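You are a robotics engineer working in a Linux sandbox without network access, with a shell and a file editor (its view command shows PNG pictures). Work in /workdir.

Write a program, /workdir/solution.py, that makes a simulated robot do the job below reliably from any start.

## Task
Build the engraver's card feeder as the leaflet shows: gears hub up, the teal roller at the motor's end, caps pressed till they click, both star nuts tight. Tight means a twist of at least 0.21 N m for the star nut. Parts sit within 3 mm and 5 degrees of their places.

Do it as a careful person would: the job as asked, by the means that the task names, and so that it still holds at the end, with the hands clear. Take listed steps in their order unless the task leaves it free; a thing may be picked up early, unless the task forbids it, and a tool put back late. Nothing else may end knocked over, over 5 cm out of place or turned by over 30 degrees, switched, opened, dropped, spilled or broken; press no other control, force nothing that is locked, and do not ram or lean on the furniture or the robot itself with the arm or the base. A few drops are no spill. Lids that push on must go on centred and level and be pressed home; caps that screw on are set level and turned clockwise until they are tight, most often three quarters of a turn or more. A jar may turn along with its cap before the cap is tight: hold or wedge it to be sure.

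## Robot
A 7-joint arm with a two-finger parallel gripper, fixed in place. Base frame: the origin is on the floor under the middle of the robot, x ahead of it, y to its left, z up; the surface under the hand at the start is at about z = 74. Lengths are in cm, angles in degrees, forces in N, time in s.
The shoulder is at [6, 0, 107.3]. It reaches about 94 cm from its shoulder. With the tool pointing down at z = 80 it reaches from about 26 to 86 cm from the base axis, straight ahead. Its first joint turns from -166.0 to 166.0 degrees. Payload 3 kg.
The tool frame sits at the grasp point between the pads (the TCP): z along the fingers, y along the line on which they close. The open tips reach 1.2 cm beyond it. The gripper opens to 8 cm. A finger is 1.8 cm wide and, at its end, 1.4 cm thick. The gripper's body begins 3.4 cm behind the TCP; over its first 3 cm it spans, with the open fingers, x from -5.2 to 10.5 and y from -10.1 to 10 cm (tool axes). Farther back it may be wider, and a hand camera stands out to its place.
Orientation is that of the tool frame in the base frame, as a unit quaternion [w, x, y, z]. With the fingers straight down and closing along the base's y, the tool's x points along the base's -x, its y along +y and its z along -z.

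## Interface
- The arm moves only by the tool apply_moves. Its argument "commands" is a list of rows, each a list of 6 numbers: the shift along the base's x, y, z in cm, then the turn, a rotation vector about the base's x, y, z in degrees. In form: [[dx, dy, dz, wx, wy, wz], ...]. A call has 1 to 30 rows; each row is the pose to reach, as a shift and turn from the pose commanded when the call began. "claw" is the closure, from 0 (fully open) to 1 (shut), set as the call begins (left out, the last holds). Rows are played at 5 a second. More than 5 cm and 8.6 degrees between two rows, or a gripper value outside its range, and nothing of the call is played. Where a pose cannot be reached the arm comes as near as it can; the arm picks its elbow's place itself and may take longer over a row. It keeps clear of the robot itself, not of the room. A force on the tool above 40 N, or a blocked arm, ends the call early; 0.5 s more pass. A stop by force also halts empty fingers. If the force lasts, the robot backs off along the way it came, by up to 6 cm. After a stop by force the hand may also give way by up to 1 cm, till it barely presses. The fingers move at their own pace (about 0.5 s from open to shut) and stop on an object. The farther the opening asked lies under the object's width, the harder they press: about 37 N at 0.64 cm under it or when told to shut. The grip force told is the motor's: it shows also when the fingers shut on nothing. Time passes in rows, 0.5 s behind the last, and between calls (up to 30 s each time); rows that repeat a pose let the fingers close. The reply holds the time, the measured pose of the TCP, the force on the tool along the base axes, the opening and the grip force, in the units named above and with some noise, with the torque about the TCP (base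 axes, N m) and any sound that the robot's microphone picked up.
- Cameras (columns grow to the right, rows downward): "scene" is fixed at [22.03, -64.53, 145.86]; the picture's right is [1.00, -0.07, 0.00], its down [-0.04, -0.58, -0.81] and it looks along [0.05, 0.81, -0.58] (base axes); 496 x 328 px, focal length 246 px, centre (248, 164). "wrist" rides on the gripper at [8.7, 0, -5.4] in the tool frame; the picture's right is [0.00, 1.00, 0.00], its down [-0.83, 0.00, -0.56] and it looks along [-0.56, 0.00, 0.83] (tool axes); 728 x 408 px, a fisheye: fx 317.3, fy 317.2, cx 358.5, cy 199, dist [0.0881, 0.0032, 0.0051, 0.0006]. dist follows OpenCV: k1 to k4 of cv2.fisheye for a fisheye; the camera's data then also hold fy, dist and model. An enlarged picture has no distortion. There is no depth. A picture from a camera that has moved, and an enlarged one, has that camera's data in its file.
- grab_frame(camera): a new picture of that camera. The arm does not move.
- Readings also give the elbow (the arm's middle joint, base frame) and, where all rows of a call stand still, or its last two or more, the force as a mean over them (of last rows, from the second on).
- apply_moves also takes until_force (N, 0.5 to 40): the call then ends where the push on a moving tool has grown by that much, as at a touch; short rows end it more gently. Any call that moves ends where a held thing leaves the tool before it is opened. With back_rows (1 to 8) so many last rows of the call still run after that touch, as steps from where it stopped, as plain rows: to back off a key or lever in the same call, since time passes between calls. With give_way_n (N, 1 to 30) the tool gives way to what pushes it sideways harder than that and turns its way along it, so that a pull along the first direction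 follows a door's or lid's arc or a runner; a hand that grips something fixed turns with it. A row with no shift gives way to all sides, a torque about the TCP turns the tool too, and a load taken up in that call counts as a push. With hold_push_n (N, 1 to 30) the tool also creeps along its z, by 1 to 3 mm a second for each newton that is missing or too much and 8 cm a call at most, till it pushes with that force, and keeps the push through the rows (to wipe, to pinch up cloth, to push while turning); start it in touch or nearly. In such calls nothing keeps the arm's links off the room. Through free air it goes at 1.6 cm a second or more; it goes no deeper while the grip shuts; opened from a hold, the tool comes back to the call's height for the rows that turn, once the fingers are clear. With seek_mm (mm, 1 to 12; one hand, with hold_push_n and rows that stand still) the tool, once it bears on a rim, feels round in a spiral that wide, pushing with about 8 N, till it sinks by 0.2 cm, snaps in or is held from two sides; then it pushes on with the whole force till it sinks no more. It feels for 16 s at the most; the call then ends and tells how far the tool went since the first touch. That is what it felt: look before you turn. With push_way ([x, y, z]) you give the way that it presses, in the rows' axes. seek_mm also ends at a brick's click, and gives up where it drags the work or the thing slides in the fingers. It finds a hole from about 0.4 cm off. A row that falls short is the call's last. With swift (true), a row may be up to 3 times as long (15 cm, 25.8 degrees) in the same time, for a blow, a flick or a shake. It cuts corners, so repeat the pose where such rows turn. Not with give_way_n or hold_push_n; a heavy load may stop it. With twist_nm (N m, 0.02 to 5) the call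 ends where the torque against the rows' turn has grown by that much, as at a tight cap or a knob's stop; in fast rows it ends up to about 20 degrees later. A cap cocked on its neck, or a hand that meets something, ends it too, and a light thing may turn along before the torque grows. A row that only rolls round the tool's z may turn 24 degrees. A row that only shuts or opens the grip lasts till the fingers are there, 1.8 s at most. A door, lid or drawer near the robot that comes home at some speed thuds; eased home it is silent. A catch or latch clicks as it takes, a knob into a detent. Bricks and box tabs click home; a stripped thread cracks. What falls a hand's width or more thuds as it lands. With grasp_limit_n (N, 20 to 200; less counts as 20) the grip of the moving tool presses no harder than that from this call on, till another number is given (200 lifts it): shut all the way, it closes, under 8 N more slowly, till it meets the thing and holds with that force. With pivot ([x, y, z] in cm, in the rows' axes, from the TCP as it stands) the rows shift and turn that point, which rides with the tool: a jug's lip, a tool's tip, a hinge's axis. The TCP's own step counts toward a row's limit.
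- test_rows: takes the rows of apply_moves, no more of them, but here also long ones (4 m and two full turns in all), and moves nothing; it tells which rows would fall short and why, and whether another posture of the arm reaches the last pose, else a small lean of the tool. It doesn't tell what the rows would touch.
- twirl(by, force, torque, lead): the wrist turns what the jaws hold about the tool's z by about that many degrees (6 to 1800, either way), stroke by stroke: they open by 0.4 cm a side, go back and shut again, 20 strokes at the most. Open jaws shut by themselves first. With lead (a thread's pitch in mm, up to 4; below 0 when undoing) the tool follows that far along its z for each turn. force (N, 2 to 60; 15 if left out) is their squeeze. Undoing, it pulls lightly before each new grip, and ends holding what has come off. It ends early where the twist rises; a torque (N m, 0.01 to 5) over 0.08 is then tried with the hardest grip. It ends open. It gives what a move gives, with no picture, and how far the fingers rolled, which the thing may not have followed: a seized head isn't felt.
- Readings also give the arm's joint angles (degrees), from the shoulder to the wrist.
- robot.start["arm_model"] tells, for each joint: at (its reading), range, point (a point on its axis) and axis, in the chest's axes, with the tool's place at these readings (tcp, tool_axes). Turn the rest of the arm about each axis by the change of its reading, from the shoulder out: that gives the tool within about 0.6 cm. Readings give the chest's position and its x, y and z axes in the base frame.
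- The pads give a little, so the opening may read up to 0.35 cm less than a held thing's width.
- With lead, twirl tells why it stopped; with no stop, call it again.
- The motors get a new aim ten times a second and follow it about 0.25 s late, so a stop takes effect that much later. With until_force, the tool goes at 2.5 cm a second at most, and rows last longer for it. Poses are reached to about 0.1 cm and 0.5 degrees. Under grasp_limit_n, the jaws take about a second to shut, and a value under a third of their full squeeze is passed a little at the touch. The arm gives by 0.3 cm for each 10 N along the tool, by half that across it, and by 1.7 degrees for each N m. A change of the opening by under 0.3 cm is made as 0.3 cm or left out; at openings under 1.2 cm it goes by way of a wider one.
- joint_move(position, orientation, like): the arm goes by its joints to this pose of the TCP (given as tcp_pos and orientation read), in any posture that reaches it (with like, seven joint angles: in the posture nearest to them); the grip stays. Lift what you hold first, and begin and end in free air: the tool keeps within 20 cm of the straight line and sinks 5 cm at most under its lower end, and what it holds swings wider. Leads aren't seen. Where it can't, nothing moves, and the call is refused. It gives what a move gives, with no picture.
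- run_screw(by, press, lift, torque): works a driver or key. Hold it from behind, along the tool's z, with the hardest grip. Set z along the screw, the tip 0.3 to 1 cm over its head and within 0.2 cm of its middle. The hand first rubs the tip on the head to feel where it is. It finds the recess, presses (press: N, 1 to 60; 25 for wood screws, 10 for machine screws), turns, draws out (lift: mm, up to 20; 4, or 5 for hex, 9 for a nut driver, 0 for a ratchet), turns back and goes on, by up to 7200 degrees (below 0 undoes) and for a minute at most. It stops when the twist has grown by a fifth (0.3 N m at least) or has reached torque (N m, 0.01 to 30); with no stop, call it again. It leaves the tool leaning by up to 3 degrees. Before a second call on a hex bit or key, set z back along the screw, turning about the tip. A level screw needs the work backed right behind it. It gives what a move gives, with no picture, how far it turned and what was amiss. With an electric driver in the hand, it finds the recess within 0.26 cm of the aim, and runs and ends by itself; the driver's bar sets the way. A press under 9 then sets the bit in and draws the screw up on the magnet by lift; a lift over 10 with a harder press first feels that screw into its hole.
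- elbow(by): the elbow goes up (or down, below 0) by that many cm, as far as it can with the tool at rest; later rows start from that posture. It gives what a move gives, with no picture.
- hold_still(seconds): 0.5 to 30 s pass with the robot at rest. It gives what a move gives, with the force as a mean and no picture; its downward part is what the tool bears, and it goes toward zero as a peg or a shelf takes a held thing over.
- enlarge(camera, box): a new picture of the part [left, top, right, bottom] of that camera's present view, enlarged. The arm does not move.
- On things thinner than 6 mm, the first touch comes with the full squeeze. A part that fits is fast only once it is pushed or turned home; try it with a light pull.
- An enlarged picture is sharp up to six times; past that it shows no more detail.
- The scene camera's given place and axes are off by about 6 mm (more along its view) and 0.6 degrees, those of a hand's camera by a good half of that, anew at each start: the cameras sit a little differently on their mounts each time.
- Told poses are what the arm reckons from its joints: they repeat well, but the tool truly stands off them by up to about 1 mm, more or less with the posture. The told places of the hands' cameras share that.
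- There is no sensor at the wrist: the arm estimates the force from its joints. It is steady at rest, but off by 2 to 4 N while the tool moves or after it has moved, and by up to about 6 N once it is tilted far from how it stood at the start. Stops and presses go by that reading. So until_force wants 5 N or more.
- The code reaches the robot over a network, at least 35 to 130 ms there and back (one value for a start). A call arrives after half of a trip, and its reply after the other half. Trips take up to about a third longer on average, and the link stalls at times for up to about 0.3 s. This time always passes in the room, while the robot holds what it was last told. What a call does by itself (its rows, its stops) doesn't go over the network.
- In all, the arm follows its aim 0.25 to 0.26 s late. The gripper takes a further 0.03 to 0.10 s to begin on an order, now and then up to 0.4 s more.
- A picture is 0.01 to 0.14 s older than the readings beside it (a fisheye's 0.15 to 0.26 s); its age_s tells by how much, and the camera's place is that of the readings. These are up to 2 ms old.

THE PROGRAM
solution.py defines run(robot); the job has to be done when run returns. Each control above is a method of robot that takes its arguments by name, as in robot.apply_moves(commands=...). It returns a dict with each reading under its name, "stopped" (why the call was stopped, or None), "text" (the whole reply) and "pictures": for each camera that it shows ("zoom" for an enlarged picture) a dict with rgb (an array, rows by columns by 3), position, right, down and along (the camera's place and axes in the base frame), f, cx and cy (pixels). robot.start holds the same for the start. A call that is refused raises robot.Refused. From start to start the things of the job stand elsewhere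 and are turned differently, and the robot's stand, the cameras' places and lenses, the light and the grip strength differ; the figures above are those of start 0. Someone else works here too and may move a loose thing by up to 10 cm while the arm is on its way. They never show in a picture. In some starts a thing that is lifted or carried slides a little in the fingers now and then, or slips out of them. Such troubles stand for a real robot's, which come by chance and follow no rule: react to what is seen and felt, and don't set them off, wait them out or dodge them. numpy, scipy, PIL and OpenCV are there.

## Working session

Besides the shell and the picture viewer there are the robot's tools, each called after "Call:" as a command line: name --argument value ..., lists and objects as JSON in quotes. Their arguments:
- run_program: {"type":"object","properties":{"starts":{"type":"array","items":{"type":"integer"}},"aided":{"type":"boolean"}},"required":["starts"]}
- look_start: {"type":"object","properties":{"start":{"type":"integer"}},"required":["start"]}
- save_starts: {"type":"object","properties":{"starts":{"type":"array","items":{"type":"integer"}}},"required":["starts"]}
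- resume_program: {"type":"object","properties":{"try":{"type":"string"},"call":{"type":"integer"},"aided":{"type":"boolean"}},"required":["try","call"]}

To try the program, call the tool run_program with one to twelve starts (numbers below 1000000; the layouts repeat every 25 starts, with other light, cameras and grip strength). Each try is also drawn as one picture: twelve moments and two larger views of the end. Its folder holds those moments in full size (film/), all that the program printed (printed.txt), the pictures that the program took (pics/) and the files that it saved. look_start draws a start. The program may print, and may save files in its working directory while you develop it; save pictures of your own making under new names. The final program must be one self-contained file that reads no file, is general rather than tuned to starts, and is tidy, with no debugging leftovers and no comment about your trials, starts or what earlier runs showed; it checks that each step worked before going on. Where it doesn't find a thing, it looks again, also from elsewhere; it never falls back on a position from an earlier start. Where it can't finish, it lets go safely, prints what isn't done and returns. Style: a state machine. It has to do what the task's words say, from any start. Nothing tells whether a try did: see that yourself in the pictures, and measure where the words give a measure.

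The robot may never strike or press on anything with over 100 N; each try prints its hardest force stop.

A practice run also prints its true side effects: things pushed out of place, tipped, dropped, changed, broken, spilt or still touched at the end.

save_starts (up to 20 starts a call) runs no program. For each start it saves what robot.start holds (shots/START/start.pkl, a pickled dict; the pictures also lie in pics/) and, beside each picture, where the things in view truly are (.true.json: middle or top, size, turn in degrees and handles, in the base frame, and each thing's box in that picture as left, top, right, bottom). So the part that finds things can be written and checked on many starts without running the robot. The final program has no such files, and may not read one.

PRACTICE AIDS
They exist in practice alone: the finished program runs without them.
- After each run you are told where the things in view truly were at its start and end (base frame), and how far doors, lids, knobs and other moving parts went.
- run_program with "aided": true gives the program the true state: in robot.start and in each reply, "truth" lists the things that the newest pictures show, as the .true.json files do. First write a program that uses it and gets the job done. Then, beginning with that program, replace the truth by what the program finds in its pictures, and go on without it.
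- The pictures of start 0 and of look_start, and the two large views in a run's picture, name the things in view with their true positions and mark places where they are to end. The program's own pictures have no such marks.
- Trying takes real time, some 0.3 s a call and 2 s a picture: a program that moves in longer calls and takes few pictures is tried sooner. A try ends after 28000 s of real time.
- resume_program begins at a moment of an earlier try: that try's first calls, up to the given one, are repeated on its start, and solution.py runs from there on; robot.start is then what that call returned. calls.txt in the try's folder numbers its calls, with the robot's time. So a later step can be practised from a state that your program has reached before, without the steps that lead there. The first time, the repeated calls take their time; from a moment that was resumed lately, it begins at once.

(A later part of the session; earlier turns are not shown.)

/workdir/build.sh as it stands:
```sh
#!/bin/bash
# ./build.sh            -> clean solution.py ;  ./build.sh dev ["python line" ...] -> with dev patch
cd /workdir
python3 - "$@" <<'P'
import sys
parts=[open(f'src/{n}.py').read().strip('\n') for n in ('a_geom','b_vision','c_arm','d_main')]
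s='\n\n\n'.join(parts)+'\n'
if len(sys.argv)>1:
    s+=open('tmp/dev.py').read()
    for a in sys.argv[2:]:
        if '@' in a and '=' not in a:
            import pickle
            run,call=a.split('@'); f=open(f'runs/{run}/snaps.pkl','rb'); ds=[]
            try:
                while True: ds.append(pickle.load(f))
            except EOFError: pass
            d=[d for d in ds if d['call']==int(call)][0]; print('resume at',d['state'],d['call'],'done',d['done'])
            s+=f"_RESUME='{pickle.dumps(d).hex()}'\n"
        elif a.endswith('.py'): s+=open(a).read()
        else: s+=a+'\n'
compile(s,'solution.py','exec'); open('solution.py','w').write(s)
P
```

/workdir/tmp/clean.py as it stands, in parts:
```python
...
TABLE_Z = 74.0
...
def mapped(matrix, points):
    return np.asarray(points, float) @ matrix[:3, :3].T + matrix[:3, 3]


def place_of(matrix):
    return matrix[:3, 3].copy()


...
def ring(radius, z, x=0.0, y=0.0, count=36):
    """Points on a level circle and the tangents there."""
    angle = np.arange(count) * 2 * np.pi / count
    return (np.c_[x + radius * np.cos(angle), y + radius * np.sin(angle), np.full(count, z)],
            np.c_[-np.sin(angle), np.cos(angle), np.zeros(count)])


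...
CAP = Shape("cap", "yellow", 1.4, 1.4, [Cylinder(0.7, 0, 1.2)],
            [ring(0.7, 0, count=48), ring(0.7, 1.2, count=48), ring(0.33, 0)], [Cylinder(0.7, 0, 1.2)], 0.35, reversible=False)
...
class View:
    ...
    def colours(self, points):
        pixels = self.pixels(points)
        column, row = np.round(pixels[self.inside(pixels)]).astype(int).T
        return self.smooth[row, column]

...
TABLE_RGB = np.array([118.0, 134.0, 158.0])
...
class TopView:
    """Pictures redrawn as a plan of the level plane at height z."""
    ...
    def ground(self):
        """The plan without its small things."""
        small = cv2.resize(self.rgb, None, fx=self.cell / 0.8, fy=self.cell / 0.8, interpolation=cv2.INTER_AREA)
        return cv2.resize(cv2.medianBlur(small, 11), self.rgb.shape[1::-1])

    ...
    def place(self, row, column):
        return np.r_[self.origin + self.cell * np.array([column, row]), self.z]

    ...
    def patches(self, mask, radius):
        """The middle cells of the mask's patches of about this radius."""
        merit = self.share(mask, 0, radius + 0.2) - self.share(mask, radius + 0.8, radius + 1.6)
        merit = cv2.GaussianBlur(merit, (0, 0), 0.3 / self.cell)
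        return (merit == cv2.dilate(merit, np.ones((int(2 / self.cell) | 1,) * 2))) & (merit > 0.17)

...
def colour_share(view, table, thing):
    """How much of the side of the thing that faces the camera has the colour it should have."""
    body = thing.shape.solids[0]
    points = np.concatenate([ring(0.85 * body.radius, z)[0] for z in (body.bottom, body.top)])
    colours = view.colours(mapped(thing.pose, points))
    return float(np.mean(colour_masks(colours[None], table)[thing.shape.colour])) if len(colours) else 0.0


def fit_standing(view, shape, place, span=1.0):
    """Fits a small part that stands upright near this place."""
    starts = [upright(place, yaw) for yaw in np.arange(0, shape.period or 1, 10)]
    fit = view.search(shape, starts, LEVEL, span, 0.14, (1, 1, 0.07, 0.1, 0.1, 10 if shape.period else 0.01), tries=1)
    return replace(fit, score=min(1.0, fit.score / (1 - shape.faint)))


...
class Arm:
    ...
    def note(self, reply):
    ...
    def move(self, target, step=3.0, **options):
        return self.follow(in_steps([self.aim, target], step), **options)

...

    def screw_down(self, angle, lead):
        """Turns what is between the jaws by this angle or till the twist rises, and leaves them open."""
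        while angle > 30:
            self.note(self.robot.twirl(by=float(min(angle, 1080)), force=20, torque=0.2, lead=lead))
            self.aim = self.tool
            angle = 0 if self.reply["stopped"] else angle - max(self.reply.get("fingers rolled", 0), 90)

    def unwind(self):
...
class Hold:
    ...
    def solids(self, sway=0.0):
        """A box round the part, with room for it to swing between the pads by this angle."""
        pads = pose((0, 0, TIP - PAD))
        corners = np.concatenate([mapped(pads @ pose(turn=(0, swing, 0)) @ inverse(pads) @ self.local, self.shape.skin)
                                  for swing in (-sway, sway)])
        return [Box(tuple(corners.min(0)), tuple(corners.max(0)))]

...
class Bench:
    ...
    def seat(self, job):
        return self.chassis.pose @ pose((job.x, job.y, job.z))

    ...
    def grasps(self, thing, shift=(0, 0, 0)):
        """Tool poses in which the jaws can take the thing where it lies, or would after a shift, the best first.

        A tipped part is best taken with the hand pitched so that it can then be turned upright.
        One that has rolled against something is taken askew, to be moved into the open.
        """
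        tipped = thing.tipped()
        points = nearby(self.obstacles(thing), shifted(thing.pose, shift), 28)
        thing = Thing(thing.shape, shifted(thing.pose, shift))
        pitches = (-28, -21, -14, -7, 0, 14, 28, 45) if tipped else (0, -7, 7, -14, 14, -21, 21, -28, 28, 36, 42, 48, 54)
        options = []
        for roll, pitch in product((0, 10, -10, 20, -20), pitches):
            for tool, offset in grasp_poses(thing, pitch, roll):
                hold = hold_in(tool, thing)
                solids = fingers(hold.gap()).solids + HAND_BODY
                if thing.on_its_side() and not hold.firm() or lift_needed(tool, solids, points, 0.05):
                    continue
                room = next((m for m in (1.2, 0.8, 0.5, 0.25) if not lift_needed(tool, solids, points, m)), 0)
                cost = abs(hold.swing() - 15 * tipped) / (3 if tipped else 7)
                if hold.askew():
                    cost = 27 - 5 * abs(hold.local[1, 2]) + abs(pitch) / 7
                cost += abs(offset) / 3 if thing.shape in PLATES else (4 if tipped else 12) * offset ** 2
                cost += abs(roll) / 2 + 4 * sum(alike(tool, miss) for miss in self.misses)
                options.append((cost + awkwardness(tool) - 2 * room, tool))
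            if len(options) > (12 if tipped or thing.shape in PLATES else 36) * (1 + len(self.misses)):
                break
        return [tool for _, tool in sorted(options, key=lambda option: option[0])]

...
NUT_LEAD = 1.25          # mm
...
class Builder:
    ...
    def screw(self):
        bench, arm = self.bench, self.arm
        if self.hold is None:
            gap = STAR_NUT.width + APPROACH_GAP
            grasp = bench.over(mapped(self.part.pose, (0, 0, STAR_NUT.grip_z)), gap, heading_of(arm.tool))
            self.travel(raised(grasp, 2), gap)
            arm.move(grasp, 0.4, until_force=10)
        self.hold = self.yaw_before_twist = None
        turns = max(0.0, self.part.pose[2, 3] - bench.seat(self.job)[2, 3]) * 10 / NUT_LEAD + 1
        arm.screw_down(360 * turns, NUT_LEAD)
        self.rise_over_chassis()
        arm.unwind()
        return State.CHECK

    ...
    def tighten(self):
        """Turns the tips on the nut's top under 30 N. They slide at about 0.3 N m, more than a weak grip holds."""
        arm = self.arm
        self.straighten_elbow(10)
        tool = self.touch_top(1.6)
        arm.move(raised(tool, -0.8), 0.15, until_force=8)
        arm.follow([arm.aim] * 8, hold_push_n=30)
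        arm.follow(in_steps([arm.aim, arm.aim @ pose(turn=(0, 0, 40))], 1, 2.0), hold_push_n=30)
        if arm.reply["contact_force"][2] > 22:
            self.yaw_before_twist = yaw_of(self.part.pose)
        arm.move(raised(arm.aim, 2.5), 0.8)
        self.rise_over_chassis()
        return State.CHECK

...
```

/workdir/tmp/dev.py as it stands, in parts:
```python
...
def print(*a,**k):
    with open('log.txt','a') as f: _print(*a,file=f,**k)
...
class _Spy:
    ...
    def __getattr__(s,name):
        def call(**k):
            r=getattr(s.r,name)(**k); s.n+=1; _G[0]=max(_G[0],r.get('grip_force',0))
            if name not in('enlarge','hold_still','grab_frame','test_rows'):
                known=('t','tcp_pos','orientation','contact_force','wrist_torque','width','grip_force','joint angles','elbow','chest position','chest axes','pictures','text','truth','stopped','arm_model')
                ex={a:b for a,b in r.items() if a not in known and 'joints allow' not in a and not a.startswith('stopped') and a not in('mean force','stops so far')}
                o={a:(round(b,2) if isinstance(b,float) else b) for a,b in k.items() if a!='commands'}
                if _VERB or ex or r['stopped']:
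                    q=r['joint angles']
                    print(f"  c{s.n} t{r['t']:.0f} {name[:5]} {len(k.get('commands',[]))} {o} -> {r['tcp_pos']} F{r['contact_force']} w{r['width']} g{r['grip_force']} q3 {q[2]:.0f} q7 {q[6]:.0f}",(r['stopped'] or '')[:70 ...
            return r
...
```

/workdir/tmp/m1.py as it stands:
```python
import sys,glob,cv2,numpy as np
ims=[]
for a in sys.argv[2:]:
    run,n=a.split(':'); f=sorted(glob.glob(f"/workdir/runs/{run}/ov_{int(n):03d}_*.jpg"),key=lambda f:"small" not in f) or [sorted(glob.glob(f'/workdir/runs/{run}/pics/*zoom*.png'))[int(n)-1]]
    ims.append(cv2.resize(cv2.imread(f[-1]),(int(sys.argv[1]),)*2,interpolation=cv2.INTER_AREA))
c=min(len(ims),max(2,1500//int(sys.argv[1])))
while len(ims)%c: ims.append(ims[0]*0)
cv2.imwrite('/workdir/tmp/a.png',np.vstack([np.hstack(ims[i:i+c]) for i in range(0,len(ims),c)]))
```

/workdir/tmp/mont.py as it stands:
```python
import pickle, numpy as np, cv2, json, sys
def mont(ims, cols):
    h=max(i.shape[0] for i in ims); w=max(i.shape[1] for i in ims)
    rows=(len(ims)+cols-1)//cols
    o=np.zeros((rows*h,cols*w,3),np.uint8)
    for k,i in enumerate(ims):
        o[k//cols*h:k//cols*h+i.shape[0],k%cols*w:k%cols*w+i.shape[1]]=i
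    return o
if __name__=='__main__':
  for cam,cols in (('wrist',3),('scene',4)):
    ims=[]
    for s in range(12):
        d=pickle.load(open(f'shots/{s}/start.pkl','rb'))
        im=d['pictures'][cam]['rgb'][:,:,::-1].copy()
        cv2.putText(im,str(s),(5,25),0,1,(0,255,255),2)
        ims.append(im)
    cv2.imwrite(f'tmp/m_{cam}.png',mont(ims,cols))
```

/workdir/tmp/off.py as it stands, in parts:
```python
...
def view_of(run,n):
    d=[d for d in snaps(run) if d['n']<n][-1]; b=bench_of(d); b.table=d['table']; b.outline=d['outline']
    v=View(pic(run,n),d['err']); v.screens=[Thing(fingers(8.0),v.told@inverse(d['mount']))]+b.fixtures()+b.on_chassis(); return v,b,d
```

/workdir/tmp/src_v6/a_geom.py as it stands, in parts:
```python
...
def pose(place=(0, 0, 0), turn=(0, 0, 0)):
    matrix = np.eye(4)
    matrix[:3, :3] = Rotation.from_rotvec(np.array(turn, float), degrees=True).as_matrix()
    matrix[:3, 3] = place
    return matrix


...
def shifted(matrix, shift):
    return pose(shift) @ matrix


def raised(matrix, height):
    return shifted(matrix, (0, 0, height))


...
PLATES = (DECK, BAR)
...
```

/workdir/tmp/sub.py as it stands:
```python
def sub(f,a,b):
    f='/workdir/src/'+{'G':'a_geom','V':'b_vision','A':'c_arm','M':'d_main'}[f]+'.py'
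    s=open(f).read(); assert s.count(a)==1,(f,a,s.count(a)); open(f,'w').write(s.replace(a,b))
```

```bash
cd /workdir && python3 tmp/m1.py 500 037_start138:76 037_start129:65; cat src/b_vision.py
```

```text
# ---------------------------------------------------------------- pictures and model fitting

def camera_pose(picture):
    axes = np.array([picture["right"], picture["down"], picture["along"]], float).T
    return pose(picture["position"], Rotation.from_matrix(axes).as_rotvec(degrees=True))


class View:
    """An enlarged wrist picture, where it was taken from, and the things known to stand in the way."""

    def __init__(self, picture, mount_error=np.eye(4), screens=()):
        self.picture, self.rgb = picture, np.ascontiguousarray(picture["rgb"])
        self.smooth = cv2.GaussianBlur(self.rgb.astype(np.float32), (0, 0), 0.9)
        self.focal, self.centre = picture["f"], np.array([picture["cx"], picture["cy"]])
        self.told = camera_pose(picture)
        self.pose = self.told @ mount_error
        self.screens = list(screens)

    def coarse(self, point, scale):
        """The same view with at most so many pixels per cm at the point."""
        shrink = min(1.0, scale / self.scale(point))
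        cx, cy = (self.centre + 0.5) * shrink - 0.5
        picture = dict(self.picture, f=self.focal * shrink, cx=cx, cy=cy,
                       rgb=cv2.resize(self.rgb, None, fx=shrink, fy=shrink, interpolation=cv2.INTER_AREA))
        return View(picture, inverse(self.told) @ self.pose, self.screens)

    def pixels(self, points):
        local = mapped(inverse(self.pose), points)
        return self.centre + self.focal * local[..., :2] / np.maximum(local[..., 2:], 0.1)

    def inside(self, pixels, margin=4):
        return ((pixels > margin) & (pixels < np.array(self.rgb.shape[1::-1]) - 1 - margin)).all(-1)

    def sees(self, points):
        seen = self.inside(self.pixels(points))
        for thing in self.screens:
            back = inverse(thing.pose)
            seen &= ~hidden(mapped(back, place_of(self.pose)), mapped(back, points), thing.shape.solids)
        return seen

    def scale(self, point):
        """Pixels per cm at this point."""
        return self.focal / max(1.0, mapped(inverse(self.pose), point)[2])

    def colours(self, points):
        pixels = self.pixels(points)
        column, row = np.round(pixels[self.inside(pixels)]).astype(int).T
        return self.smooth[row, column]

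    def area(self):
        """The middle and the half width of the part of the table that is in view."""
        size = np.array(self.rgb.shape[1::-1])
        ray = self.pose[:3, :3] @ np.r_[(size / 2 - self.centre) / self.focal, 1]
        depth = (TABLE_Z - self.pose[2, 3]) / ray[2]
        return place_of(self.pose) + 1.3 * depth * ray, 0.75 * depth * size.max() / self.focal

    def edges(self, shape, at):
        """The edge points that would show if the shape stood there, with tangents, in its own frame."""
        eye = mapped(inverse(at), place_of(self.pose))
        points, tangents = shape.edges(eye)
        seen = np.flatnonzero(~hidden(eye, points, shape.solids) & self.sees(mapped(at, points)))
        if shape.even:
            cells = np.floor(self.pixels(mapped(at, points[seen])) / (0.14 * self.scale(place_of(at))))
            seen = seen[np.unique(cells @ (1, 4096), return_index=True)[1]]
        return points[seen], tangents[seen]

    def normals(self, at, points, tangents):
        pixels = self.pixels(mapped(at, points))
        along = unit(self.pixels(mapped(at, points + 0.01 * tangents)) - pixels)
        return pixels, np.stack([-along[..., 1], along[..., 0]], -1)

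    def find_edges(self, pixels, normals, reach):
        """How far along each normal the most likely edge lies, and how distinct it is (0 to 1)."""
        steps = np.arange(-reach - 1, reach + 1.01, 0.5)
        along = np.c_[normals[:, 1], -normals[:, 0]]
        profile = 0
        for aside in (-1.5, 0, 1.5):
            spots = ((pixels + aside * along)[:, None] + steps[:, None] * normals[:, None]).astype(np.float32)
            profile = profile + cv2.remap(self.smooth, spots, None, cv2.INTER_CUBIC, borderMode=cv2.BORDER_REPLICATE) / 3
        slope = np.linalg.norm(profile[:, 2:] - profile[:, :-2], axis=2)
        before, here, after, steps = slope[:, :-2], slope[:, 1:-1], slope[:, 2:], steps[2:-2]
        merit = np.sqrt(here) * (here > before) * (here >= after) * np.exp(-(steps / reach) ** 2)
        best = np.arange(len(pixels)), merit.argmax(1)
        bend = np.minimum(before[best] - 2 * here[best] + after[best], -1e-6)
        offset = steps[best[1]] + np.clip(0.25 * (before[best] - after[best]) / bend, -0.5, 0.5)
        return offset, np.clip((here[best] - 1.5) / 4, 0, 1) * (merit[best] > 0)

    @lru_cache(maxsize=4)
    def slopes(self, sigma):
        image = cv2.GaussianBlur(self.smooth, (0, 0), sigma)
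        return [cv2.Sobel(image, -1, *order) * (sigma / 8) for order in ((1, 0), (0, 1))]

    def best_shift(self, shape, at, shifts, blur):
        """Which of the shifts (base axes) lays the shape's edges best on those of the picture blurred by so many cm.

        Gives the merit and the shifted pose.
        """
        points, tangents = self.edges(shape, at)
        normals = self.normals(at, points, tangents)[1]
        right, down = self.slopes(max(1.0, round(2 * blur * self.scale(place_of(at))) / 2))
        pixels = self.pixels(mapped(at, points) + shifts[:, None])
        column, row = np.moveaxis(np.clip(np.round(pixels), 0, np.array(self.rgb.shape[1::-1]) - 1).astype(int), -1, 0)
        across = np.linalg.norm(right[row, column] * normals[:, :1] + down[row, column] * normals[:, 1:], axis=-1)
        merits = (np.sqrt(across) * self.inside(pixels)).sum(1) / max(len(points), 30)
        return merits.max(), shifted(at, shifts[merits.argmax()])

    def search(self, shape, starts, plane, span, step, spread, tries=3):
        """The best fit from any of the starts, each shifted by up to span within the plane of two axes."""
        ranked = [self.best_shift(shape, at, grid(span, step) @ plane, 0.6 * step) for at in starts]
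        best = Thing(shape, starts[0], 0.0)
        for _, at in sorted(ranked, key=lambda pair: -pair[0])[:tries]:
            at = self.best_shift(shape, at, grid(step, step / 3) @ plane, 0.2 * step)[1]
            best = max(best, self.fit(shape, at, spread, 0.6 * step), key=lambda thing: thing.score)
            if best.score > 0.85:
                break
        return best

    def fit(self, shape, start, spread, reach=0.2):
        """Moves the shape from start onto the picture's edges, which are sought within reach (cm).

        spread tells how far it may shift along and turn about its own axes. The score of the
        result is the share of its edges that were found in their places.
        """
        at, score = start, 0.0
        stiffness = np.diag(1 / np.array(spread, float) ** 2)
        widest = max(3.0, reach * self.scale(place_of(start)))
        for window in list(np.geomspace(widest, 3, 5)) + [3, 3]:
            points, tangents = self.edges(shape, at)
            if len(points) < 20:
                return Thing(shape, start, 0.0)
            pixels, normals = self.normals(at, points, tangents)
            offset, weight = self.find_edges(pixels, normals, window)
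            score = float(np.mean(weight * (np.abs(offset) < 1.2)))
            nudges = [at @ pose(step[:3], step[3:]) for step in 0.01 * np.eye(6)]
            effect = np.array([((self.pixels(mapped(n, points)) - pixels) * normals).sum(1) / 0.01 for n in nudges])
            so_far = inverse(start) @ at
            pull = stiffness @ np.r_[place_of(so_far), turn_of(so_far)]
            step = np.zeros(6)
            for _ in range(8):
                trust = weight / (1 + ((offset - step @ effect) / max(0.4, window / 4)) ** 2)
                step = np.linalg.solve((effect * trust) @ effect.T + stiffness, (effect * trust) @ offset - pull)
            at = at @ pose(step[:3], step[3:])
        return Thing(shape, at, score)


LEVEL = np.eye(3)[:2]


def grid(span, step):
    ticks = np.arange(-round(span / step), round(span / step) + 1) * step
    return np.stack(np.meshgrid(ticks, ticks), -1).reshape(-1, 2)


def solve_mount_error(views, fits):
    """The camera's error on its mount that makes the chassis stand still and level in all the views."""
    seen = [inverse(view.pose) @ thing.pose for view, thing in zip(views, fits)]

    def misfit(values):
        mount, chassis = pose(values[:3], values[3:6]), fits[0].pose @ pose(values[6:9], values[9:])
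        errors = [inverse(chassis) @ view.told @ mount @ local for view, local in zip(views, seen)]
        return np.concatenate([np.r_[place_of(e) / 0.03, turn_of(e) / 0.07] for e in errors]
                              + [values[:6] / 0.35, np.degrees(chassis[:2, 2]) / 0.1, [(chassis[2, 3] - TABLE_Z) / 0.035]])

    values = least_squares(misfit, np.zeros(12), loss="soft_l1", f_scale=2.0).x
    return pose(values[:3], values[3:6]), fits[0].pose @ pose(values[6:9], values[9:])


# ---------------------------------------------------------------- finding things by their colours

# from hue, to hue, least saturation
HUES = {"red": (345, 369, 0.3), "orange": (9, 27, 0.38), "yellow": (41, 62, 0.33), "green": (85, 154, 0.17),
        "teal": (154, 193, 0.33), "navy": (205, 250, 0.44)}
TABLE_RGB = np.array([118.0, 134.0, 158.0])


def colour_masks(rgb, table):
    """Which pixels have each of the kit's colours, once the light is evened out by the table's colour in it."""
    gain = ((rgb + 2.0) / (table + 2.0)).astype(np.float32)
    hue, saturation, _ = cv2.split(cv2.cvtColor(gain * TABLE_RGB.astype(np.float32), cv2.COLOR_RGB2HSV))
    masks = {name: ((hue - low) % 360 < high - low) & (saturation > least) & (gain.max(-1) > 0.25)
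             for name, (low, high, least) in HUES.items()}
    plain = ~np.any(list(masks.values()), 0)
    bluish = gain[..., 2] > 0.85 * gain[..., 0]
    masks["table"] = plain & bluish & (gain[..., 1] > 0.4)
    masks["dark"] = plain & (gain[..., 1] < 0.6)
    masks["pale"] = plain & ~masks["dark"] & (~bluish | (rgb.max(-1) > 250))
    masks["metal"] = plain & (bluish | (saturation < 0.3))
    return masks


class TopView:
    """Pictures redrawn as a plan of the level plane at height z."""

    def __init__(self, views, middle, half, cell, z):
        self.cell, self.z = cell, z
        self.origin = np.array(middle[:2], float) - half
        ticks = np.arange(0, 2 * half, cell)
        points = np.stack(np.broadcast_arrays(self.origin[0] + ticks, self.origin[1] + ticks[:, None], z), -1)
        self.rgb = np.zeros(points.shape, np.uint8)
        nearest = np.full(points.shape[:2], np.inf)
        for view in views:
            coarse = points[::4, ::4]
            seen = view.sees(coarse.reshape(-1, 3)).reshape(coarse.shape[:2]).astype(np.uint8)
            seen = cv2.resize(seen, None, fx=4, fy=4, interpolation=cv2.INTER_NEAREST)[:len(ticks), :len(ticks)]
            pixels = view.pixels(points).astype(np.float32)
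            off_centre = np.where(seen, np.abs(pixels[..., 0] - view.centre[0]), 1e6)
            better = off_centre < nearest
            image = cv2.GaussianBlur(view.rgb, (0, 0), max(0.6, 0.6 * cell * view.scale((*middle[:2], z))))
            self.rgb[better] = cv2.remap(image, pixels, None, cv2.INTER_LINEAR, borderMode=cv2.BORDER_REPLICATE)[better]
            nearest[better] = off_centre[better]
        self.seen = nearest < 1e6

    @cached_property
    def ground(self):
        """The plan without its small things."""
        small = cv2.resize(self.rgb, None, fx=self.cell / 0.8, fy=self.cell / 0.8, interpolation=cv2.INTER_AREA)
        return cv2.resize(cv2.medianBlur(small, 11), self.rgb.shape[1::-1])

    def masks(self, table):
        return {name: mask & self.seen for name, mask in colour_masks(self.rgb, table).items()}

    def place(self, row, column):
        return np.r_[self.origin + self.cell * np.array([column, row]), self.z]

    def share(self, mask, inner, outer):
        """How much of a ring around each cell the mask covers."""
        ticks = np.arange(-int(outer / self.cell), int(outer / self.cell) + 1) * self.cell
        distance = np.hypot(ticks, ticks[:, None])
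        kernel = ((distance >= inner) & (distance <= outer)).astype(np.float32)
        return cv2.filter2D(mask.astype(np.float32), -1, kernel / kernel.sum())

    def patches(self, mask, radius):
        """The middle cells of the mask's patches of about this radius."""
        merit = self.share(mask, 0, radius + 0.2) - self.share(mask, radius + 0.8, radius + 1.6)
        merit = cv2.GaussianBlur(merit, (0, 0), 0.3 / self.cell)
        return (merit == cv2.dilate(merit, np.ones((int(2 / self.cell) | 1,) * 2))) & (merit > 0.17)

    def match(self, pattern, yaws):
        """Where a pattern of weighted fields (mask, rectangles, weight) fits best, and how well (up to 1)."""
        reach = max(np.hypot(max(abs(r[0]), abs(r[1])), max(abs(r[2]), abs(r[3]))) for _, rs, _ in pattern for r in rs)
        ticks = np.arange(-int(reach / self.cell), int(reach / self.cell) + 1) * self.cell
        offsets = np.stack(np.broadcast_arrays(ticks, ticks[:, None], 0.0), -1)
        best = -np.inf, None
        for yaw in yaws:
            x, y, _ = np.moveaxis(mapped(upright((0, 0, 0), -yaw), offsets), -1, 0)
            merit = 0
            for mask, rectangles, weight in pattern:
                kernel = np.any([(x >= x0) & (x <= x1) & (y >= y0) & (y <= y1) for x0, x1, y0, y1 in rectangles], 0)
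                merit = merit + cv2.filter2D(mask.astype(np.float32), -1, (weight * kernel / kernel.sum()).astype(np.float32),
                                             borderType=cv2.BORDER_CONSTANT)
            peak = np.unravel_index(merit.argmax(), merit.shape)
            if merit[peak] > best[0]:
                best = merit[peak], upright(self.place(*peak), yaw)
        return best[1], best[0] / sum(max(weight, 0) for _, _, weight in pattern)

    def match_finely(self, pattern, first_yaw, last_yaw):
        rough, _ = self.match(pattern, np.arange(first_yaw, last_yaw, 6))
        return self.match(pattern, yaw_of(rough) + np.arange(-4, 5, 1))


def border(half_x, half_y, gap, width):
    x0, y0, x1, y1 = half_x + gap, half_y + gap, half_x + gap + width, half_y + gap + width
    return [(-x1, -x0, -y1, y1), (x0, x1, -y1, y1), (-x1, x1, -y1, -y0), (-x1, x1, y0, y1)]


def spot_chassis(view):
    """The place in the view that looks most like the outline of the chassis with its dark motor."""
    plan = TopView([view], *view.area(), 0.4, TABLE_Z + 1.2)
    shade = np.log(plan.rgb.astype(np.float32) + 10)
    step = cv2.morphologyEx(shade, cv2.MORPH_GRADIENT, np.ones((3, 3))).max(-1)
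    edges = np.clip(step / 0.09 - 0.3, 0, 1) * plan.seen
    dark = plan.rgb[..., 1] < 0.5 * cv2.dilate(plan.ground[..., 1], np.ones((15, 15)))
    motor = (MOTOR.low[0], MOTOR.high[0], MOTOR.low[1], MOTOR.high[1])
    pattern = [(edges, border(11, 6.2, -0.25, 0.5), 1.0), (edges, border(11, 6.2, 1.6, 1.0), -0.5),
               (edges, [(-1, 8, 3.5, 5)], -0.2), (dark & plan.seen, [motor], 0.3)]
    at, merit = plan.match_finely(pattern, 0, 360)
    return Thing(CHASSIS, raised(at, TABLE_Z - plan.z), merit)


def find_chassis(views):
    """The chassis and the colour of the table around it, or None."""
    for spot, view in sorted(((spot_chassis(view), view) for view in views), key=lambda pair: -pair[0].score):
        for turn in (0, 180):
            fit = fit_flat(view, CHASSIS, spot.pose @ upright((0, 0, 0), turn), (1, 1, 0.5, 0.5, 0.5, 5))
            if fit.score > 0.6:
                around = np.concatenate([points for points, _ in rectangle(16, 11, 0)])
                return fit, np.median(view.colours(mapped(fit.pose, around)), 0)
    return None


def spot_leaflet(views, table, middle):
    """Roughly where the leaflet stands: near this place, facing the robot."""
    plan = TopView(views, middle, 45, 0.5, TABLE_Z + 0.7)
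    bare = plan.masks(table)["table"]
    pattern = [(plan.seen & ~bare, [(0, 2.5, -21, 21)], 1.0), (bare, [(-2.5, -0.2, -21, 21)], 1.0),
               (bare, [(-1, 2.5, -26, -23)], 0.5), (bare, [(-1, 2.5, 23, 26)], 0.5)]
    at, merit = plan.match_finely(pattern, azimuth_of(middle) - 40, azimuth_of(middle) + 41)
    return Thing(LEAFLET, raised(at, TABLE_Z - plan.z) @ LEAFLET_STANCE, merit)


def fit_leaflet(view, near):
    foot = upright((*near[:2, 3], TABLE_Z), yaw_of(near))
    starts = [foot @ upright((0, aside, 0), turn) @ LEAFLET_STANCE for aside in (0, -6, 6) for turn in (0, -1, 1, -2, 2)]
    return view.search(LEAFLET, starts, LEVEL, 3.3, 0.3, (0.3, 1, 0.3, 1, 1, 1), tries=6)


def spot_plate(plan, table, shape):
    mask, half = plan.masks(table)[shape.colour], shape.width / 2
    if mask.sum() * plan.cell ** 2 < 8 * shape.width:
        return None
    pattern = [(mask, [(-10.2, 10.2, -half, half)], 1.0), (mask, border(10.2, half, 0.2, 1.2), -1.0)]
    at, merit = plan.match_finely(pattern, 0, 180)
    return Thing(shape, raised(at, -shape.height), merit) if merit > 0.5 else None


def fit_flat(view, shape, near, spread):
    """Fits a large thing that lies level within about 1.5 cm and 4 degrees of a pose."""
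    starts = [near @ upright((0, 0, 0), turn) for turn in np.arange(-4, 4.1, 0.8)]
    return view.search(shape, starts, LEVEL, 1.6, 0.16, spread, tries=6)


def best_view(views, thing):
    return max(views, key=lambda view: view.sees(thing.skin()).mean() * view.scale(thing.middle()) ** 0.1)


def fit_aslant(view, shape, near):
    """Fits a plate that lies on other things, with its middle near that of the pose."""
    starts = [near @ upright((0, 0, 0), turn) @ pose(turn=(0, pitch, 0)) @ pose(turn=(roll, 0, 0))
              for turn, pitch, roll in product(range(-6, 7, 3), range(-25, 26, 5), range(-36, 37, 12))]
    return view.search(shape, starts, LEVEL, 1.5, 0.5, (1, 1, 1, 10, 5, 5), tries=10)


def find_plate(views, table, shape, middle, half, sought):
    """The deck or the bar, whichever way round it lies. If it is sought, it is found even where it has fallen."""
    def spots(heights):
        for height in heights:
            spot = spot_plate(TopView(views, middle, half, 0.4, TABLE_Z + height + shape.height), table, shape)
            for turn in range(0, shape.period, 180) if spot else ():
                yield best_view(views, spot), spot.pose @ upright((0, 0, 0), turn)

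    found = [fit_flat(view, shape, near, (1, 1, 0.1, 0.3, 0.3, 5)) for view, near in spots((REST.height, 0.0))]
    if sought and all(thing.score < 0.95 for thing in found):
        found += [fit_aslant(view, shape, near) for view, near in spots((1.0, 2.5, 4.0, 6.0, 8.0))]
    for thing in found:
        thing.pose[2, 3] = max(thing.pose[2, 3], TABLE_Z)
    return max((thing for thing in found if thing.score > 0.7), key=lambda thing: thing.score, default=None)


def colour_share(view, table, thing):
    """How much of the side of the thing that faces the camera has the colour it should have."""
    body = thing.shape.solids[0]
    points = np.concatenate([ring(0.85 * body.radius, z)[0] for z in (body.bottom, body.top)])
    colours = view.colours(mapped(thing.pose, points))
    return float(np.mean(colour_masks(colours[None], table)[thing.shape.colour])) if len(colours) else 0.0


def fit_standing(view, shape, place, span=1.0):
    """Fits a small part that stands upright near this place."""
    starts = [upright(place, yaw) for yaw in np.arange(0, shape.period or 1, 10)]
    fit = view.search(shape, starts, LEVEL, span, 0.14, (1, 1, 0.07, 0.1, 0.1, 10 if shape.period else 0.01), tries=1)
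    return replace(fit, score=min(1.0, fit.score / (1 - shape.faint)))


def bore_evidence(view, shape, at):
    """Above 0 if the part's bore shows where it would in this pose, below 0 if it does not."""
    points, tangents = view.edges(shape, at)
    bore = np.linalg.norm(points[:, :2], axis=1) < 0.5
    if not bore.any():
        return 0.0
    offset, weight = view.find_edges(*view.normals(at, points[bore], tangents[bore]), 3)
    return float(np.mean(weight * (np.abs(offset) < 1.2))) - 0.5


def fit_tipped(view, shape, place):
    """Fits a small part that lies on its side or on its head near this place."""
    model = replace(shape, creases=shape.creases + shape.teeth, rounds=shape.rounds or shape.solids, even=True)
    view = view.coarse(place, 15 if shape.teeth else 30)
    laid = pose((0, 0, shape.width / 2), (0, 90, 0)) @ pose((0, 0, -shape.height / 2))
    lying = [upright(place + (*offset, 0), yaw) @ laid @ upright((0, 0, 0), spin)
             for offset in product((-0.6, 0.6), repeat=2)
             for yaw in range(0, 180 if shape.reversible else 360, 10) for spin in np.arange(0, shape.period or 1, 20)]
    fits = [view.search(model, lying, LEVEL, 0.75, 0.15, (0.1, 0.3, 1, 8, 2, 10 if shape.period else 0.01), tries=12)]
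    if not shape.reversible:
        other_way = fits[0].pose @ pose((0, 0, shape.solids[0].bottom + shape.solids[0].top), (180, 0, 0))
        fits[0].pose = max(fits[0].pose, other_way, key=lambda at: bore_evidence(view, shape, at))
        inverted = pose(place + (0, 0, shape.height), (0, 180, 0))
        starts = [inverted @ upright((0, 0, 0), yaw) for yaw in np.arange(0, shape.period or 1, 10)]
        fits.append(view.search(model, starts, LEVEL, 1.0, 0.14, (1, 1, 0.1, 0.5, 0.5, 10 if shape.period else 0.01), tries=1))
        for fit in fits:
            fit.score += 0.1 * bore_evidence(view, shape, fit.pose)
    return replace(max(fits, key=lambda thing: thing.score), shape=shape)


def credible(view, table, fits):
    """Those of the fits that show enough of their edges, have the right colour and have room where they are."""
    for thing in fits:
        thing.score *= min(1.0, colour_share(view, table, thing) / 0.6)
        least_score, least_seen = (0.63, 0.7) if thing.tipped() else (0.72, 0.5)
        well_seen = thing.score > least_score and view.sees(thing.skin() + (0, 0, 0.15)).mean() > least_seen
        if well_seen and not any(map(thing.overlaps, view.screens)):
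            yield thing


def find_small_parts(view, table, middle, half, sought):
    """The small parts on the table. Where sought(shape, place) says so, they are found even if they have tipped over."""
    plan = TopView([view], middle, half, 0.15, TABLE_Z + 1.2)
    light = plan.ground[..., 1:2] * (table / table[1]).astype(np.float32)
    masks = plan.masks(light)
    masks["metal"] &= np.abs(np.log((plan.rgb + 2.0) / (plan.ground + 2.0))).max(-1) > 0.18
    on_table = plan.share(plan.masks(table)["table"], 2.0, 4.0) > 0.3
    found = []
    for shape in sorted(SMALL_PARTS, key=lambda shape: shape.colour == "metal"):
        for row, column in np.argwhere(plan.patches(masks[shape.colour], shape.width / 2)):
            spot = np.r_[plan.place(row, column)[:2], TABLE_Z]
            known = any(apart(pose(spot), thing.pose) < 1.5 and thing.score > 0.9 for thing in found)
            if known or not (on_table[row, column] or sought(shape, spot)):
                continue
            fits = [fit_standing(view, shape, spot)]
            if (fits[0].score < 0.9 or shape is CAP) and sought(shape, spot):
                fits += [fit_standing(view, shape, spot, 2.0), fit_tipped(view, shape, spot)]
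            found += credible(view, light[row, column], fits)
    return distinct(found)


def find_on_top(view, table, middle, half, shape, base):
    """Small parts of this shape that have fallen onto the flat top of another thing."""
    (left, front, _), (right, back, top) = base.shape.solids[0].low, base.shape.solids[0].high
    spots = mapped(base.pose, list(product(np.arange(left + 0.9, right, 1.8), np.arange(front + 0.9, back, 1.8), [top])))
    found = []
    for spot in spots[np.abs(spots[:, :2] - middle[:2]).max(1) < half]:
        probe = Thing(shape, pose(spot))
        if view.sees(probe.skin()).mean() > 0.4 and colour_share(view, table, probe) > 0.15:
            fits = [fit_standing(view, shape, spot), fit_tipped(view, shape, spot)]
            found += credible(view, table, fits)
    return [thing for thing in found if thing.score > 0.72]


def map_table(views, table):
    """The outline of the table's top, and places within easy reach where it is bare."""
    plan = TopView(views, *WORK_AREA, 1.0, TABLE_Z)
    disc = cv2.getStructuringElement(cv2.MORPH_ELLIPSE, (9, 9))
    mask = plan.masks(table)["table"].astype(np.uint8)
    _, labels, sizes, _ = cv2.connectedComponentsWithStats(cv2.erode(mask, np.ones((3, 3))))
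    bare = cv2.erode(mask, disc) * (labels > 0) * (sizes[labels, cv2.CC_STAT_AREA] > 400)
    corners = cv2.convexHull(cv2.findNonZero(cv2.dilate(bare, disc)))[:, 0] + plan.origin
    spots = [plan.place(*(3 * cell)) for cell in np.argwhere(bare[::3, ::3])]
    return corners.astype(np.float32), [spot for spot in spots if 36 < radius_of(spot) < 64]


def distinct(things):
    """The best seen of the things that share a place."""
    kept = []
    for thing in sorted(things, key=lambda thing: -thing.score):
        if all(np.linalg.norm(thing.middle() - other.middle()) > max(1.3, other.shape.width / 2 + 0.4) for other in kept):
            kept.append(thing)
    return kept


def fit_on_pin(view, shape, seat, highest):
    """Fits a part that may sit anywhere on its pin, from its seat up to so far above it."""
    spread = (0.05, 0.05, 0.3, 8 if shape is DECK else 2, 2, 1 if shape in PLATES else 10 if shape.period else 0.01)
    turns = ([(droop, 0, 0) for droop in (0, 4, 8, 12)] if shape is DECK else
             [(0, 0, yaw) for yaw in range(0, 60, 10)] if shape is STAR_NUT else [(0, 0, 0)])
    pivot = pose((0, 1.3 if shape is DECK else 0, 0))
    best = Thing(shape, seat, 0.0)
    for lift in np.arange(0, highest, 0.25):
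        fits = [view.fit(shape, raised(seat, lift) @ pivot @ pose(turn=turn) @ inverse(pivot), spread, 0.15) for turn in turns]
        fits = [fit for fit in fits if apart(fit.pose, seat) < 0.3]
        best = max([best] + fits, key=lambda thing: thing.score)
        if best.score > 0.75:
            break
    return best


def fit_held(view, shape, expected):
    """Fits the part between the jaws, where it may have slid or swung. Its y axis is the one they close along."""
    spread = (0.5, 0.04, 0.5, 0.3, 5, 0.5 if shape in PLATES else 8 if shape.period else 0.01)
    middle = pose((0, 0, shape.height / 2))
    starts = [expected @ middle @ pose(turn=(0, swing, 0)) @ inverse(middle) for swing in np.arange(-30, 31, 2.5)]
    best = view.fit(shape, expected, spread, 0.3 if shape in PLATES else 0.12)
    for step in (0.08, 0.25, 0.5) if shape in PLATES else (0.08, 0.16):
        if best.score < 0.85:
            slid = view.search(shape, starts, expected[:3, [0, 2]].T, 1.0, step, spread, tries=5)
            best = max(best, slid, view.fit(shape, slid.pose, spread, 0.3), key=lambda thing: thing.score)
    return best
```

View /workdir/tmp/a.png

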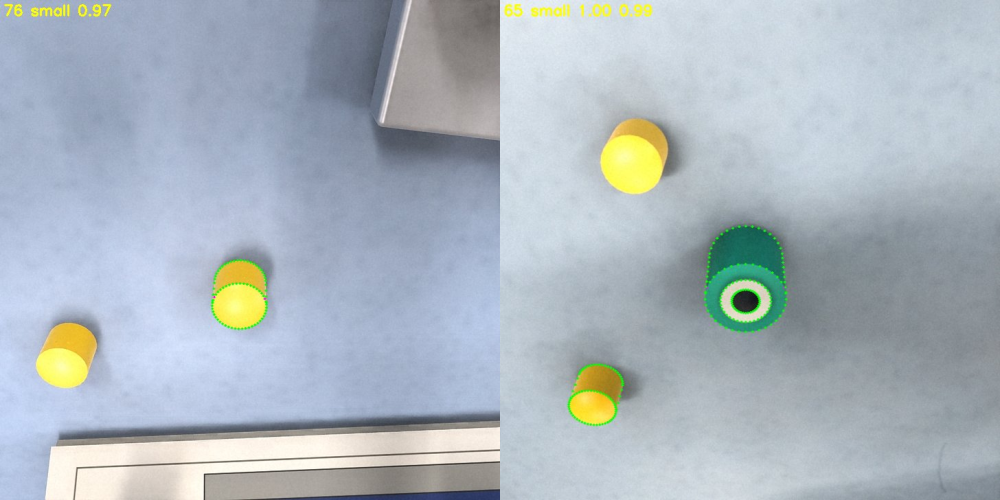

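```bash
cd /workdir/tmp && sed -n 60,80p off.py; cat > t31.py <<'E'
from off import *
for run,n,p in (('037_start138',76,(69.2,31.1,74)),('037_start129',65,(65.8,29.6,74))):
    r=view_of(run,n); v,b=r[0],r[1]
    p=np.array(p); table=b.table
    plan = TopView([v], p, 9, 0.15, TABLE_Z + 1.2)
    light = plan.ground[..., 1:2] * (table / table[1]).astype(np.float32)
    masks = plan.masks(light)
    print(table,[plan.place(*rc) for rc in np.argwhere(plan.patches(masks['yellow'],.7))], masks['yellow'].sum()*.15**2)
    f=fit_standing(v,CAP,p); print(f.score,place_of(f.pose),colour_share(v,light[60,60],f),light[60,60])
    body=CAP.solids[0]; pts=np.concatenate([ring(0.85 * body.radius, z)[0] for z in (body.bottom, body.top)]); c=v.colours(mapped(f.pose,pts))
    gain=((c+2)/(light[60,60]+2)).astype(np.float32); hsv=cv2.cvtColor(gain[None]*TABLE_RGB.astype(np.float32),cv2.COLOR_RGB2HSV)[0]
    print(np.round(np.c_[c,hsv][::6],1))
E
python3 t31.py
```

```text
    d=[d for d in snaps(run) if d['n']<n][-1]; b=bench_of(d); b.table=d['table']; b.outline=d['outline']
    v=View(pic(run,n),d['err']); v.screens=[Thing(fingers(8.0),v.told@inverse(d['mount']))]+b.fixtures()+b.on_chassis(); return v,b,d
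[161.05508 173.69537 197.36517] [array([68.3, 30.8, 75.2]), array([64.1 , 33.35, 75.2 ])] 3.105
0.9873417615890503 [69.22194653 31.08585087 73.96372121] 0.3888888888888889 [192.86327 208.      236.34457]
[[253.8 254.  120.4  66.2   0.5 163.4]
 [231.7 187.8  55.6  48.1   0.7 141.5]
 [223.7 181.4  66.6  47.1   0.7 136.7]
 [239.1 189.3  41.9  47.7   0.8 146. ]
 [236.4 189.9  52.5  47.9   0.7 144.3]
 [237.2 191.8  69.5  47.    0.7 144.9]
 [253.3 249.6  97.9  63.8   0.6 160.5]
 [253.9 247.2  94.9  62.5   0.6 159. ]
 [253.2 247.3  90.9  62.8   0.6 159.1]
 [253.9 251.5 101.7  64.4   0.6 161.8]
 [254.2 252.1 102.4  64.5   0.6 162.1]
 [254.  252.8 107.9  65.1   0.6 162.6]]
[188.233   197.72089 204.87665] [array([65.65, 28.85, 75.2 ]), array([65.05, 36.65, 75.2 ])] 3.0825
0.9746835231781006 [65.79719437 29.52703592 73.96275676] 0.2638888888888889 [201.8269  212.      219.67255]
[[254.9 250.6  88.9  66.1   0.6 158.2]
 [254.4 254.1 142.4  72.4   0.4 160.3]
 [253.  252.6  89.7  67.6   0.6 159.5]
 [225.7 184.1  88.2  46.4   0.5 131.8]
 [208.2 169.   63.7  48.3   0.6 121.7]
 [219.4 176.8  73.3  46.9   0.6 128.2]
 [254.  254.   84.8  67.4   0.6 160.3]
 [254.5 255.   82.3  67.4   0.6 160.9]
 [254.4 253.8  93.8  67.6   0.6 160.2]
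 [253.6 252.8  91.8  67.5   0.6 159.6]
 [253.5 252.6  96.1  67.7   0.6 159.4]
 [255.  255.   88.4  67.5   0.6 160.9]]
```

```bash
cd /workdir/tmp && cat > e1.py <<'E'
from sub import sub
sub('V','"yellow": (41, 62, 0.33)','"yellow": (41, 78, 0.33)')
sub('A','''    def screw_down(self, angle, lead):
        """Turns what is between the jaws by this angle or till the twist rises, and leaves them open."""
        while angle > 30:
            self.note(self.robot.twirl(by=float(min(angle, 1080)), force=20, torque=0.2, lead=lead))
            self.aim = self.tool
            angle = 0 if self.reply["stopped"] else angle - max(self.reply.get("fingers rolled", 0), 90)
''','''    def screw_down(self, depth, lead):
        """Runs the nut between the jaws so far down its thread, or till the twist rises, and leaves them open."""
        start, per_degree = place_of(self.aim), lead / 3600
        turned, needed = 0.0, depth / per_degree + 360
        while turned < needed - 30:
            self.note(self.robot.twirl(by=float(min(needed - turned, 720)), force=20, torque=0.2, lead=lead))
            self.aim = self.tool
            if self.reply["stopped"]:
                break
            turned += max(self.reply.get("fingers rolled", 0), 90)
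            self.move(shifted(self.aim, start - (0, 0, min(depth, turned * per_degree)) - place_of(self.aim)), 0.3, until_force=10)
''')
sub('M','''        turns = max(0.0, self.part.pose[2, 3] - bench.seat(self.job)[2, 3]) * 10 / NUT_LEAD + 1
        arm.screw_down(360 * turns, NUT_LEAD)
''','''        arm.screw_down(max(0.0, self.part.pose[2, 3] - bench.seat(self.job)[2, 3]), NUT_LEAD)
''')
sub('M','arm.move(raised(tool, -0.8), 0.15, until_force=8)','arm.move(raised(tool, -0.8), 0.07, until_force=8)')
sub('A','''                cost += abs(offset) / 3 if thing.shape in PLATES else (4 if tipped else 12) * offset ** 2
''','''                behind_fingers = hold.local[0, 3] < -5
                cost += abs(offset) / 3 + 5 * behind_fingers if thing.shape in PLATES else (4 if tipped else 12) * offset ** 2
''')
E
python3 e1.py; grep -n "def place_of" -A3 ../src/a_geom.py
python3 - <<'E'
s=open('/workdir/tmp/dev.py').read()
s=s.replace("""(r['stopped'] or '')[:70],ex or '')""","""(r['stopped'] or '')[:70],ex or '',f"T{r['wrist_torque']}" if 'hold_push_n' in k else '')""")
open('/workdir/tmp/dev.py','w').write(s)
E
cat x7.py; echo ------; cat x6.py
```

```text
50:def place_of(matrix):
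51-    return matrix[:3, 3].copy()
52-
53-

_TIPPED=set(); _PLAN=[None]
def _EACH(b,state):
    arm,bench=b.arm,b.bench
    if state is not State.CARRY or not b.hold: return state
    seed=int(abs(bench.chassis.pose[0,3])*7+abs(bench.chassis.pose[1,3])*131)
    if _PLAN[0] is None: _PLAN[0]=np.random.default_rng(seed)
    rng=_PLAN[0]; n=len(bench.fitted)
    if n in _TIPPED: return state
    _TIPPED.add(n)
    if rng.random()>(_PP if b.job.shape in PLATES else _PS): return state
    b.target=bench.placing(b.job,b.hold)
    if b.target is None: return state
    tool=b.hover()
    if b.job.shape in PLATES: tool=raised(tool@pose((0,7,0)),3)
    path=in_steps(bench.route(arm.aim,drawn_in(tool),fingers(round(arm.opening,1)).solids+HAND_BODY+b.hold.solids(),True,False),2.2)
    over=[i for i,p in enumerate(path) if (np.abs(mapped(inverse(bench.chassis.pose),place_of(p))[:2])<(12,7)).all()]
    k=int(rng.integers(1,len(path))) if b.job.shape in PLATES else int(rng.choice(over[:-1] or over))
    arm.follow(path[:k+1]); arm.follow([path[min(k+1,len(path)-1)]],claw=0.0); arm.jaws(0)
    print('## dropped',n+1,b.job.shape.name,np.round(mapped(inverse(bench.chassis.pose),place_of(path[k])),1),f'c{arm.robot.n}')
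    return state
------

_TIPPED=set(); _PLAN=[None]
def _EACH(b,state):
    arm,bench=b.arm,b.bench
    if state is not State.GRASP: return state
    if _PLAN[0] is None:
        k=int(abs(bench.chassis.pose[0,3])*.5+abs(bench.chassis.pose[1,3])*.5)%2
        _PLAN[0]=({0:88,3:72,6:88,9:72,11:88,14:72,18:88},{1:72,4:88,7:72,10:88,12:72,15:88,19:72})[k]
    n=len(bench.fitted)
    if n not in _PLAN[0] or n in _TIPPED: return state
    _TIPPED.add(n); shape=b.job.shape; t=b.part
    sol=fingers((shape.width+1.4)).solids+HAND_BODY; g=None
    for pitch in (-28,-14,0):
        for tw in (90,60,120,30,-70,0,-40,150,180):
            c=hand(mapped(t.pose,(0,0,shape.grip_z+PAD)),azimuth_of(place_of(t.pose))+tw,pitch)@pose((0.6*np.sin(np.radians(pitch)),0,PAD-TIP))
            c=raised(c,max(0,TABLE_Z+.2-lowest(c,sol[:2])))
            if g is None and radius_of(place_of(c))>38 and reachable(c) and not lift_needed(c,sol,nearby(bench.obstacles(t),c),.8): g=c
    if g is None: return state
    b.travel(raised(g,3),(shape.width+1.4)); arm.move(g,.8,until_force=12); arm.jaws(0)
    b.hold=hold_in(arm.tool,t); bench.loose.remove(t); b.rise_to(arm.aim[2,3]+3)
    pts=bench.obstacles(); tool=None
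    for spot in sorted(bench.bare,key=lambda s:np.linalg.norm(s-place_of(t.pose))):
        for tw in (90,-70):
            c=hand((spot[0],spot[1],TABLE_Z+6.2),azimuth_of(spot)+tw,_PLAN[0][n])
            if tool is None and np.linalg.norm(pts[:,:2]-spot[:2],axis=1).min()>7 and cv2.pointPolygonTest(bench.outline,(float(spot[0]),float(spot[1])),True)>12 and not lift_needed(c,sol,nearby(pts,c,35),1.0): tool=c
    if tool is None: return State.CARRY
    b.travel(tool); arm.jaws(8.0); b.hold=None; b.last_place=place_of(arm.tool); b.rise_to(90)
    print('## tipped',n+1,shape.name,'at',np.round(b.last_place,1),f'c{arm.robot.n}')
    return State.SEARCH
```

```bash
cd /workdir && ./build.sh dev "_PP=0" "_PS=0.25" "SWEEPS=SWEEPS[:1]" tmp/x7.py
```

```text
(no output)
```

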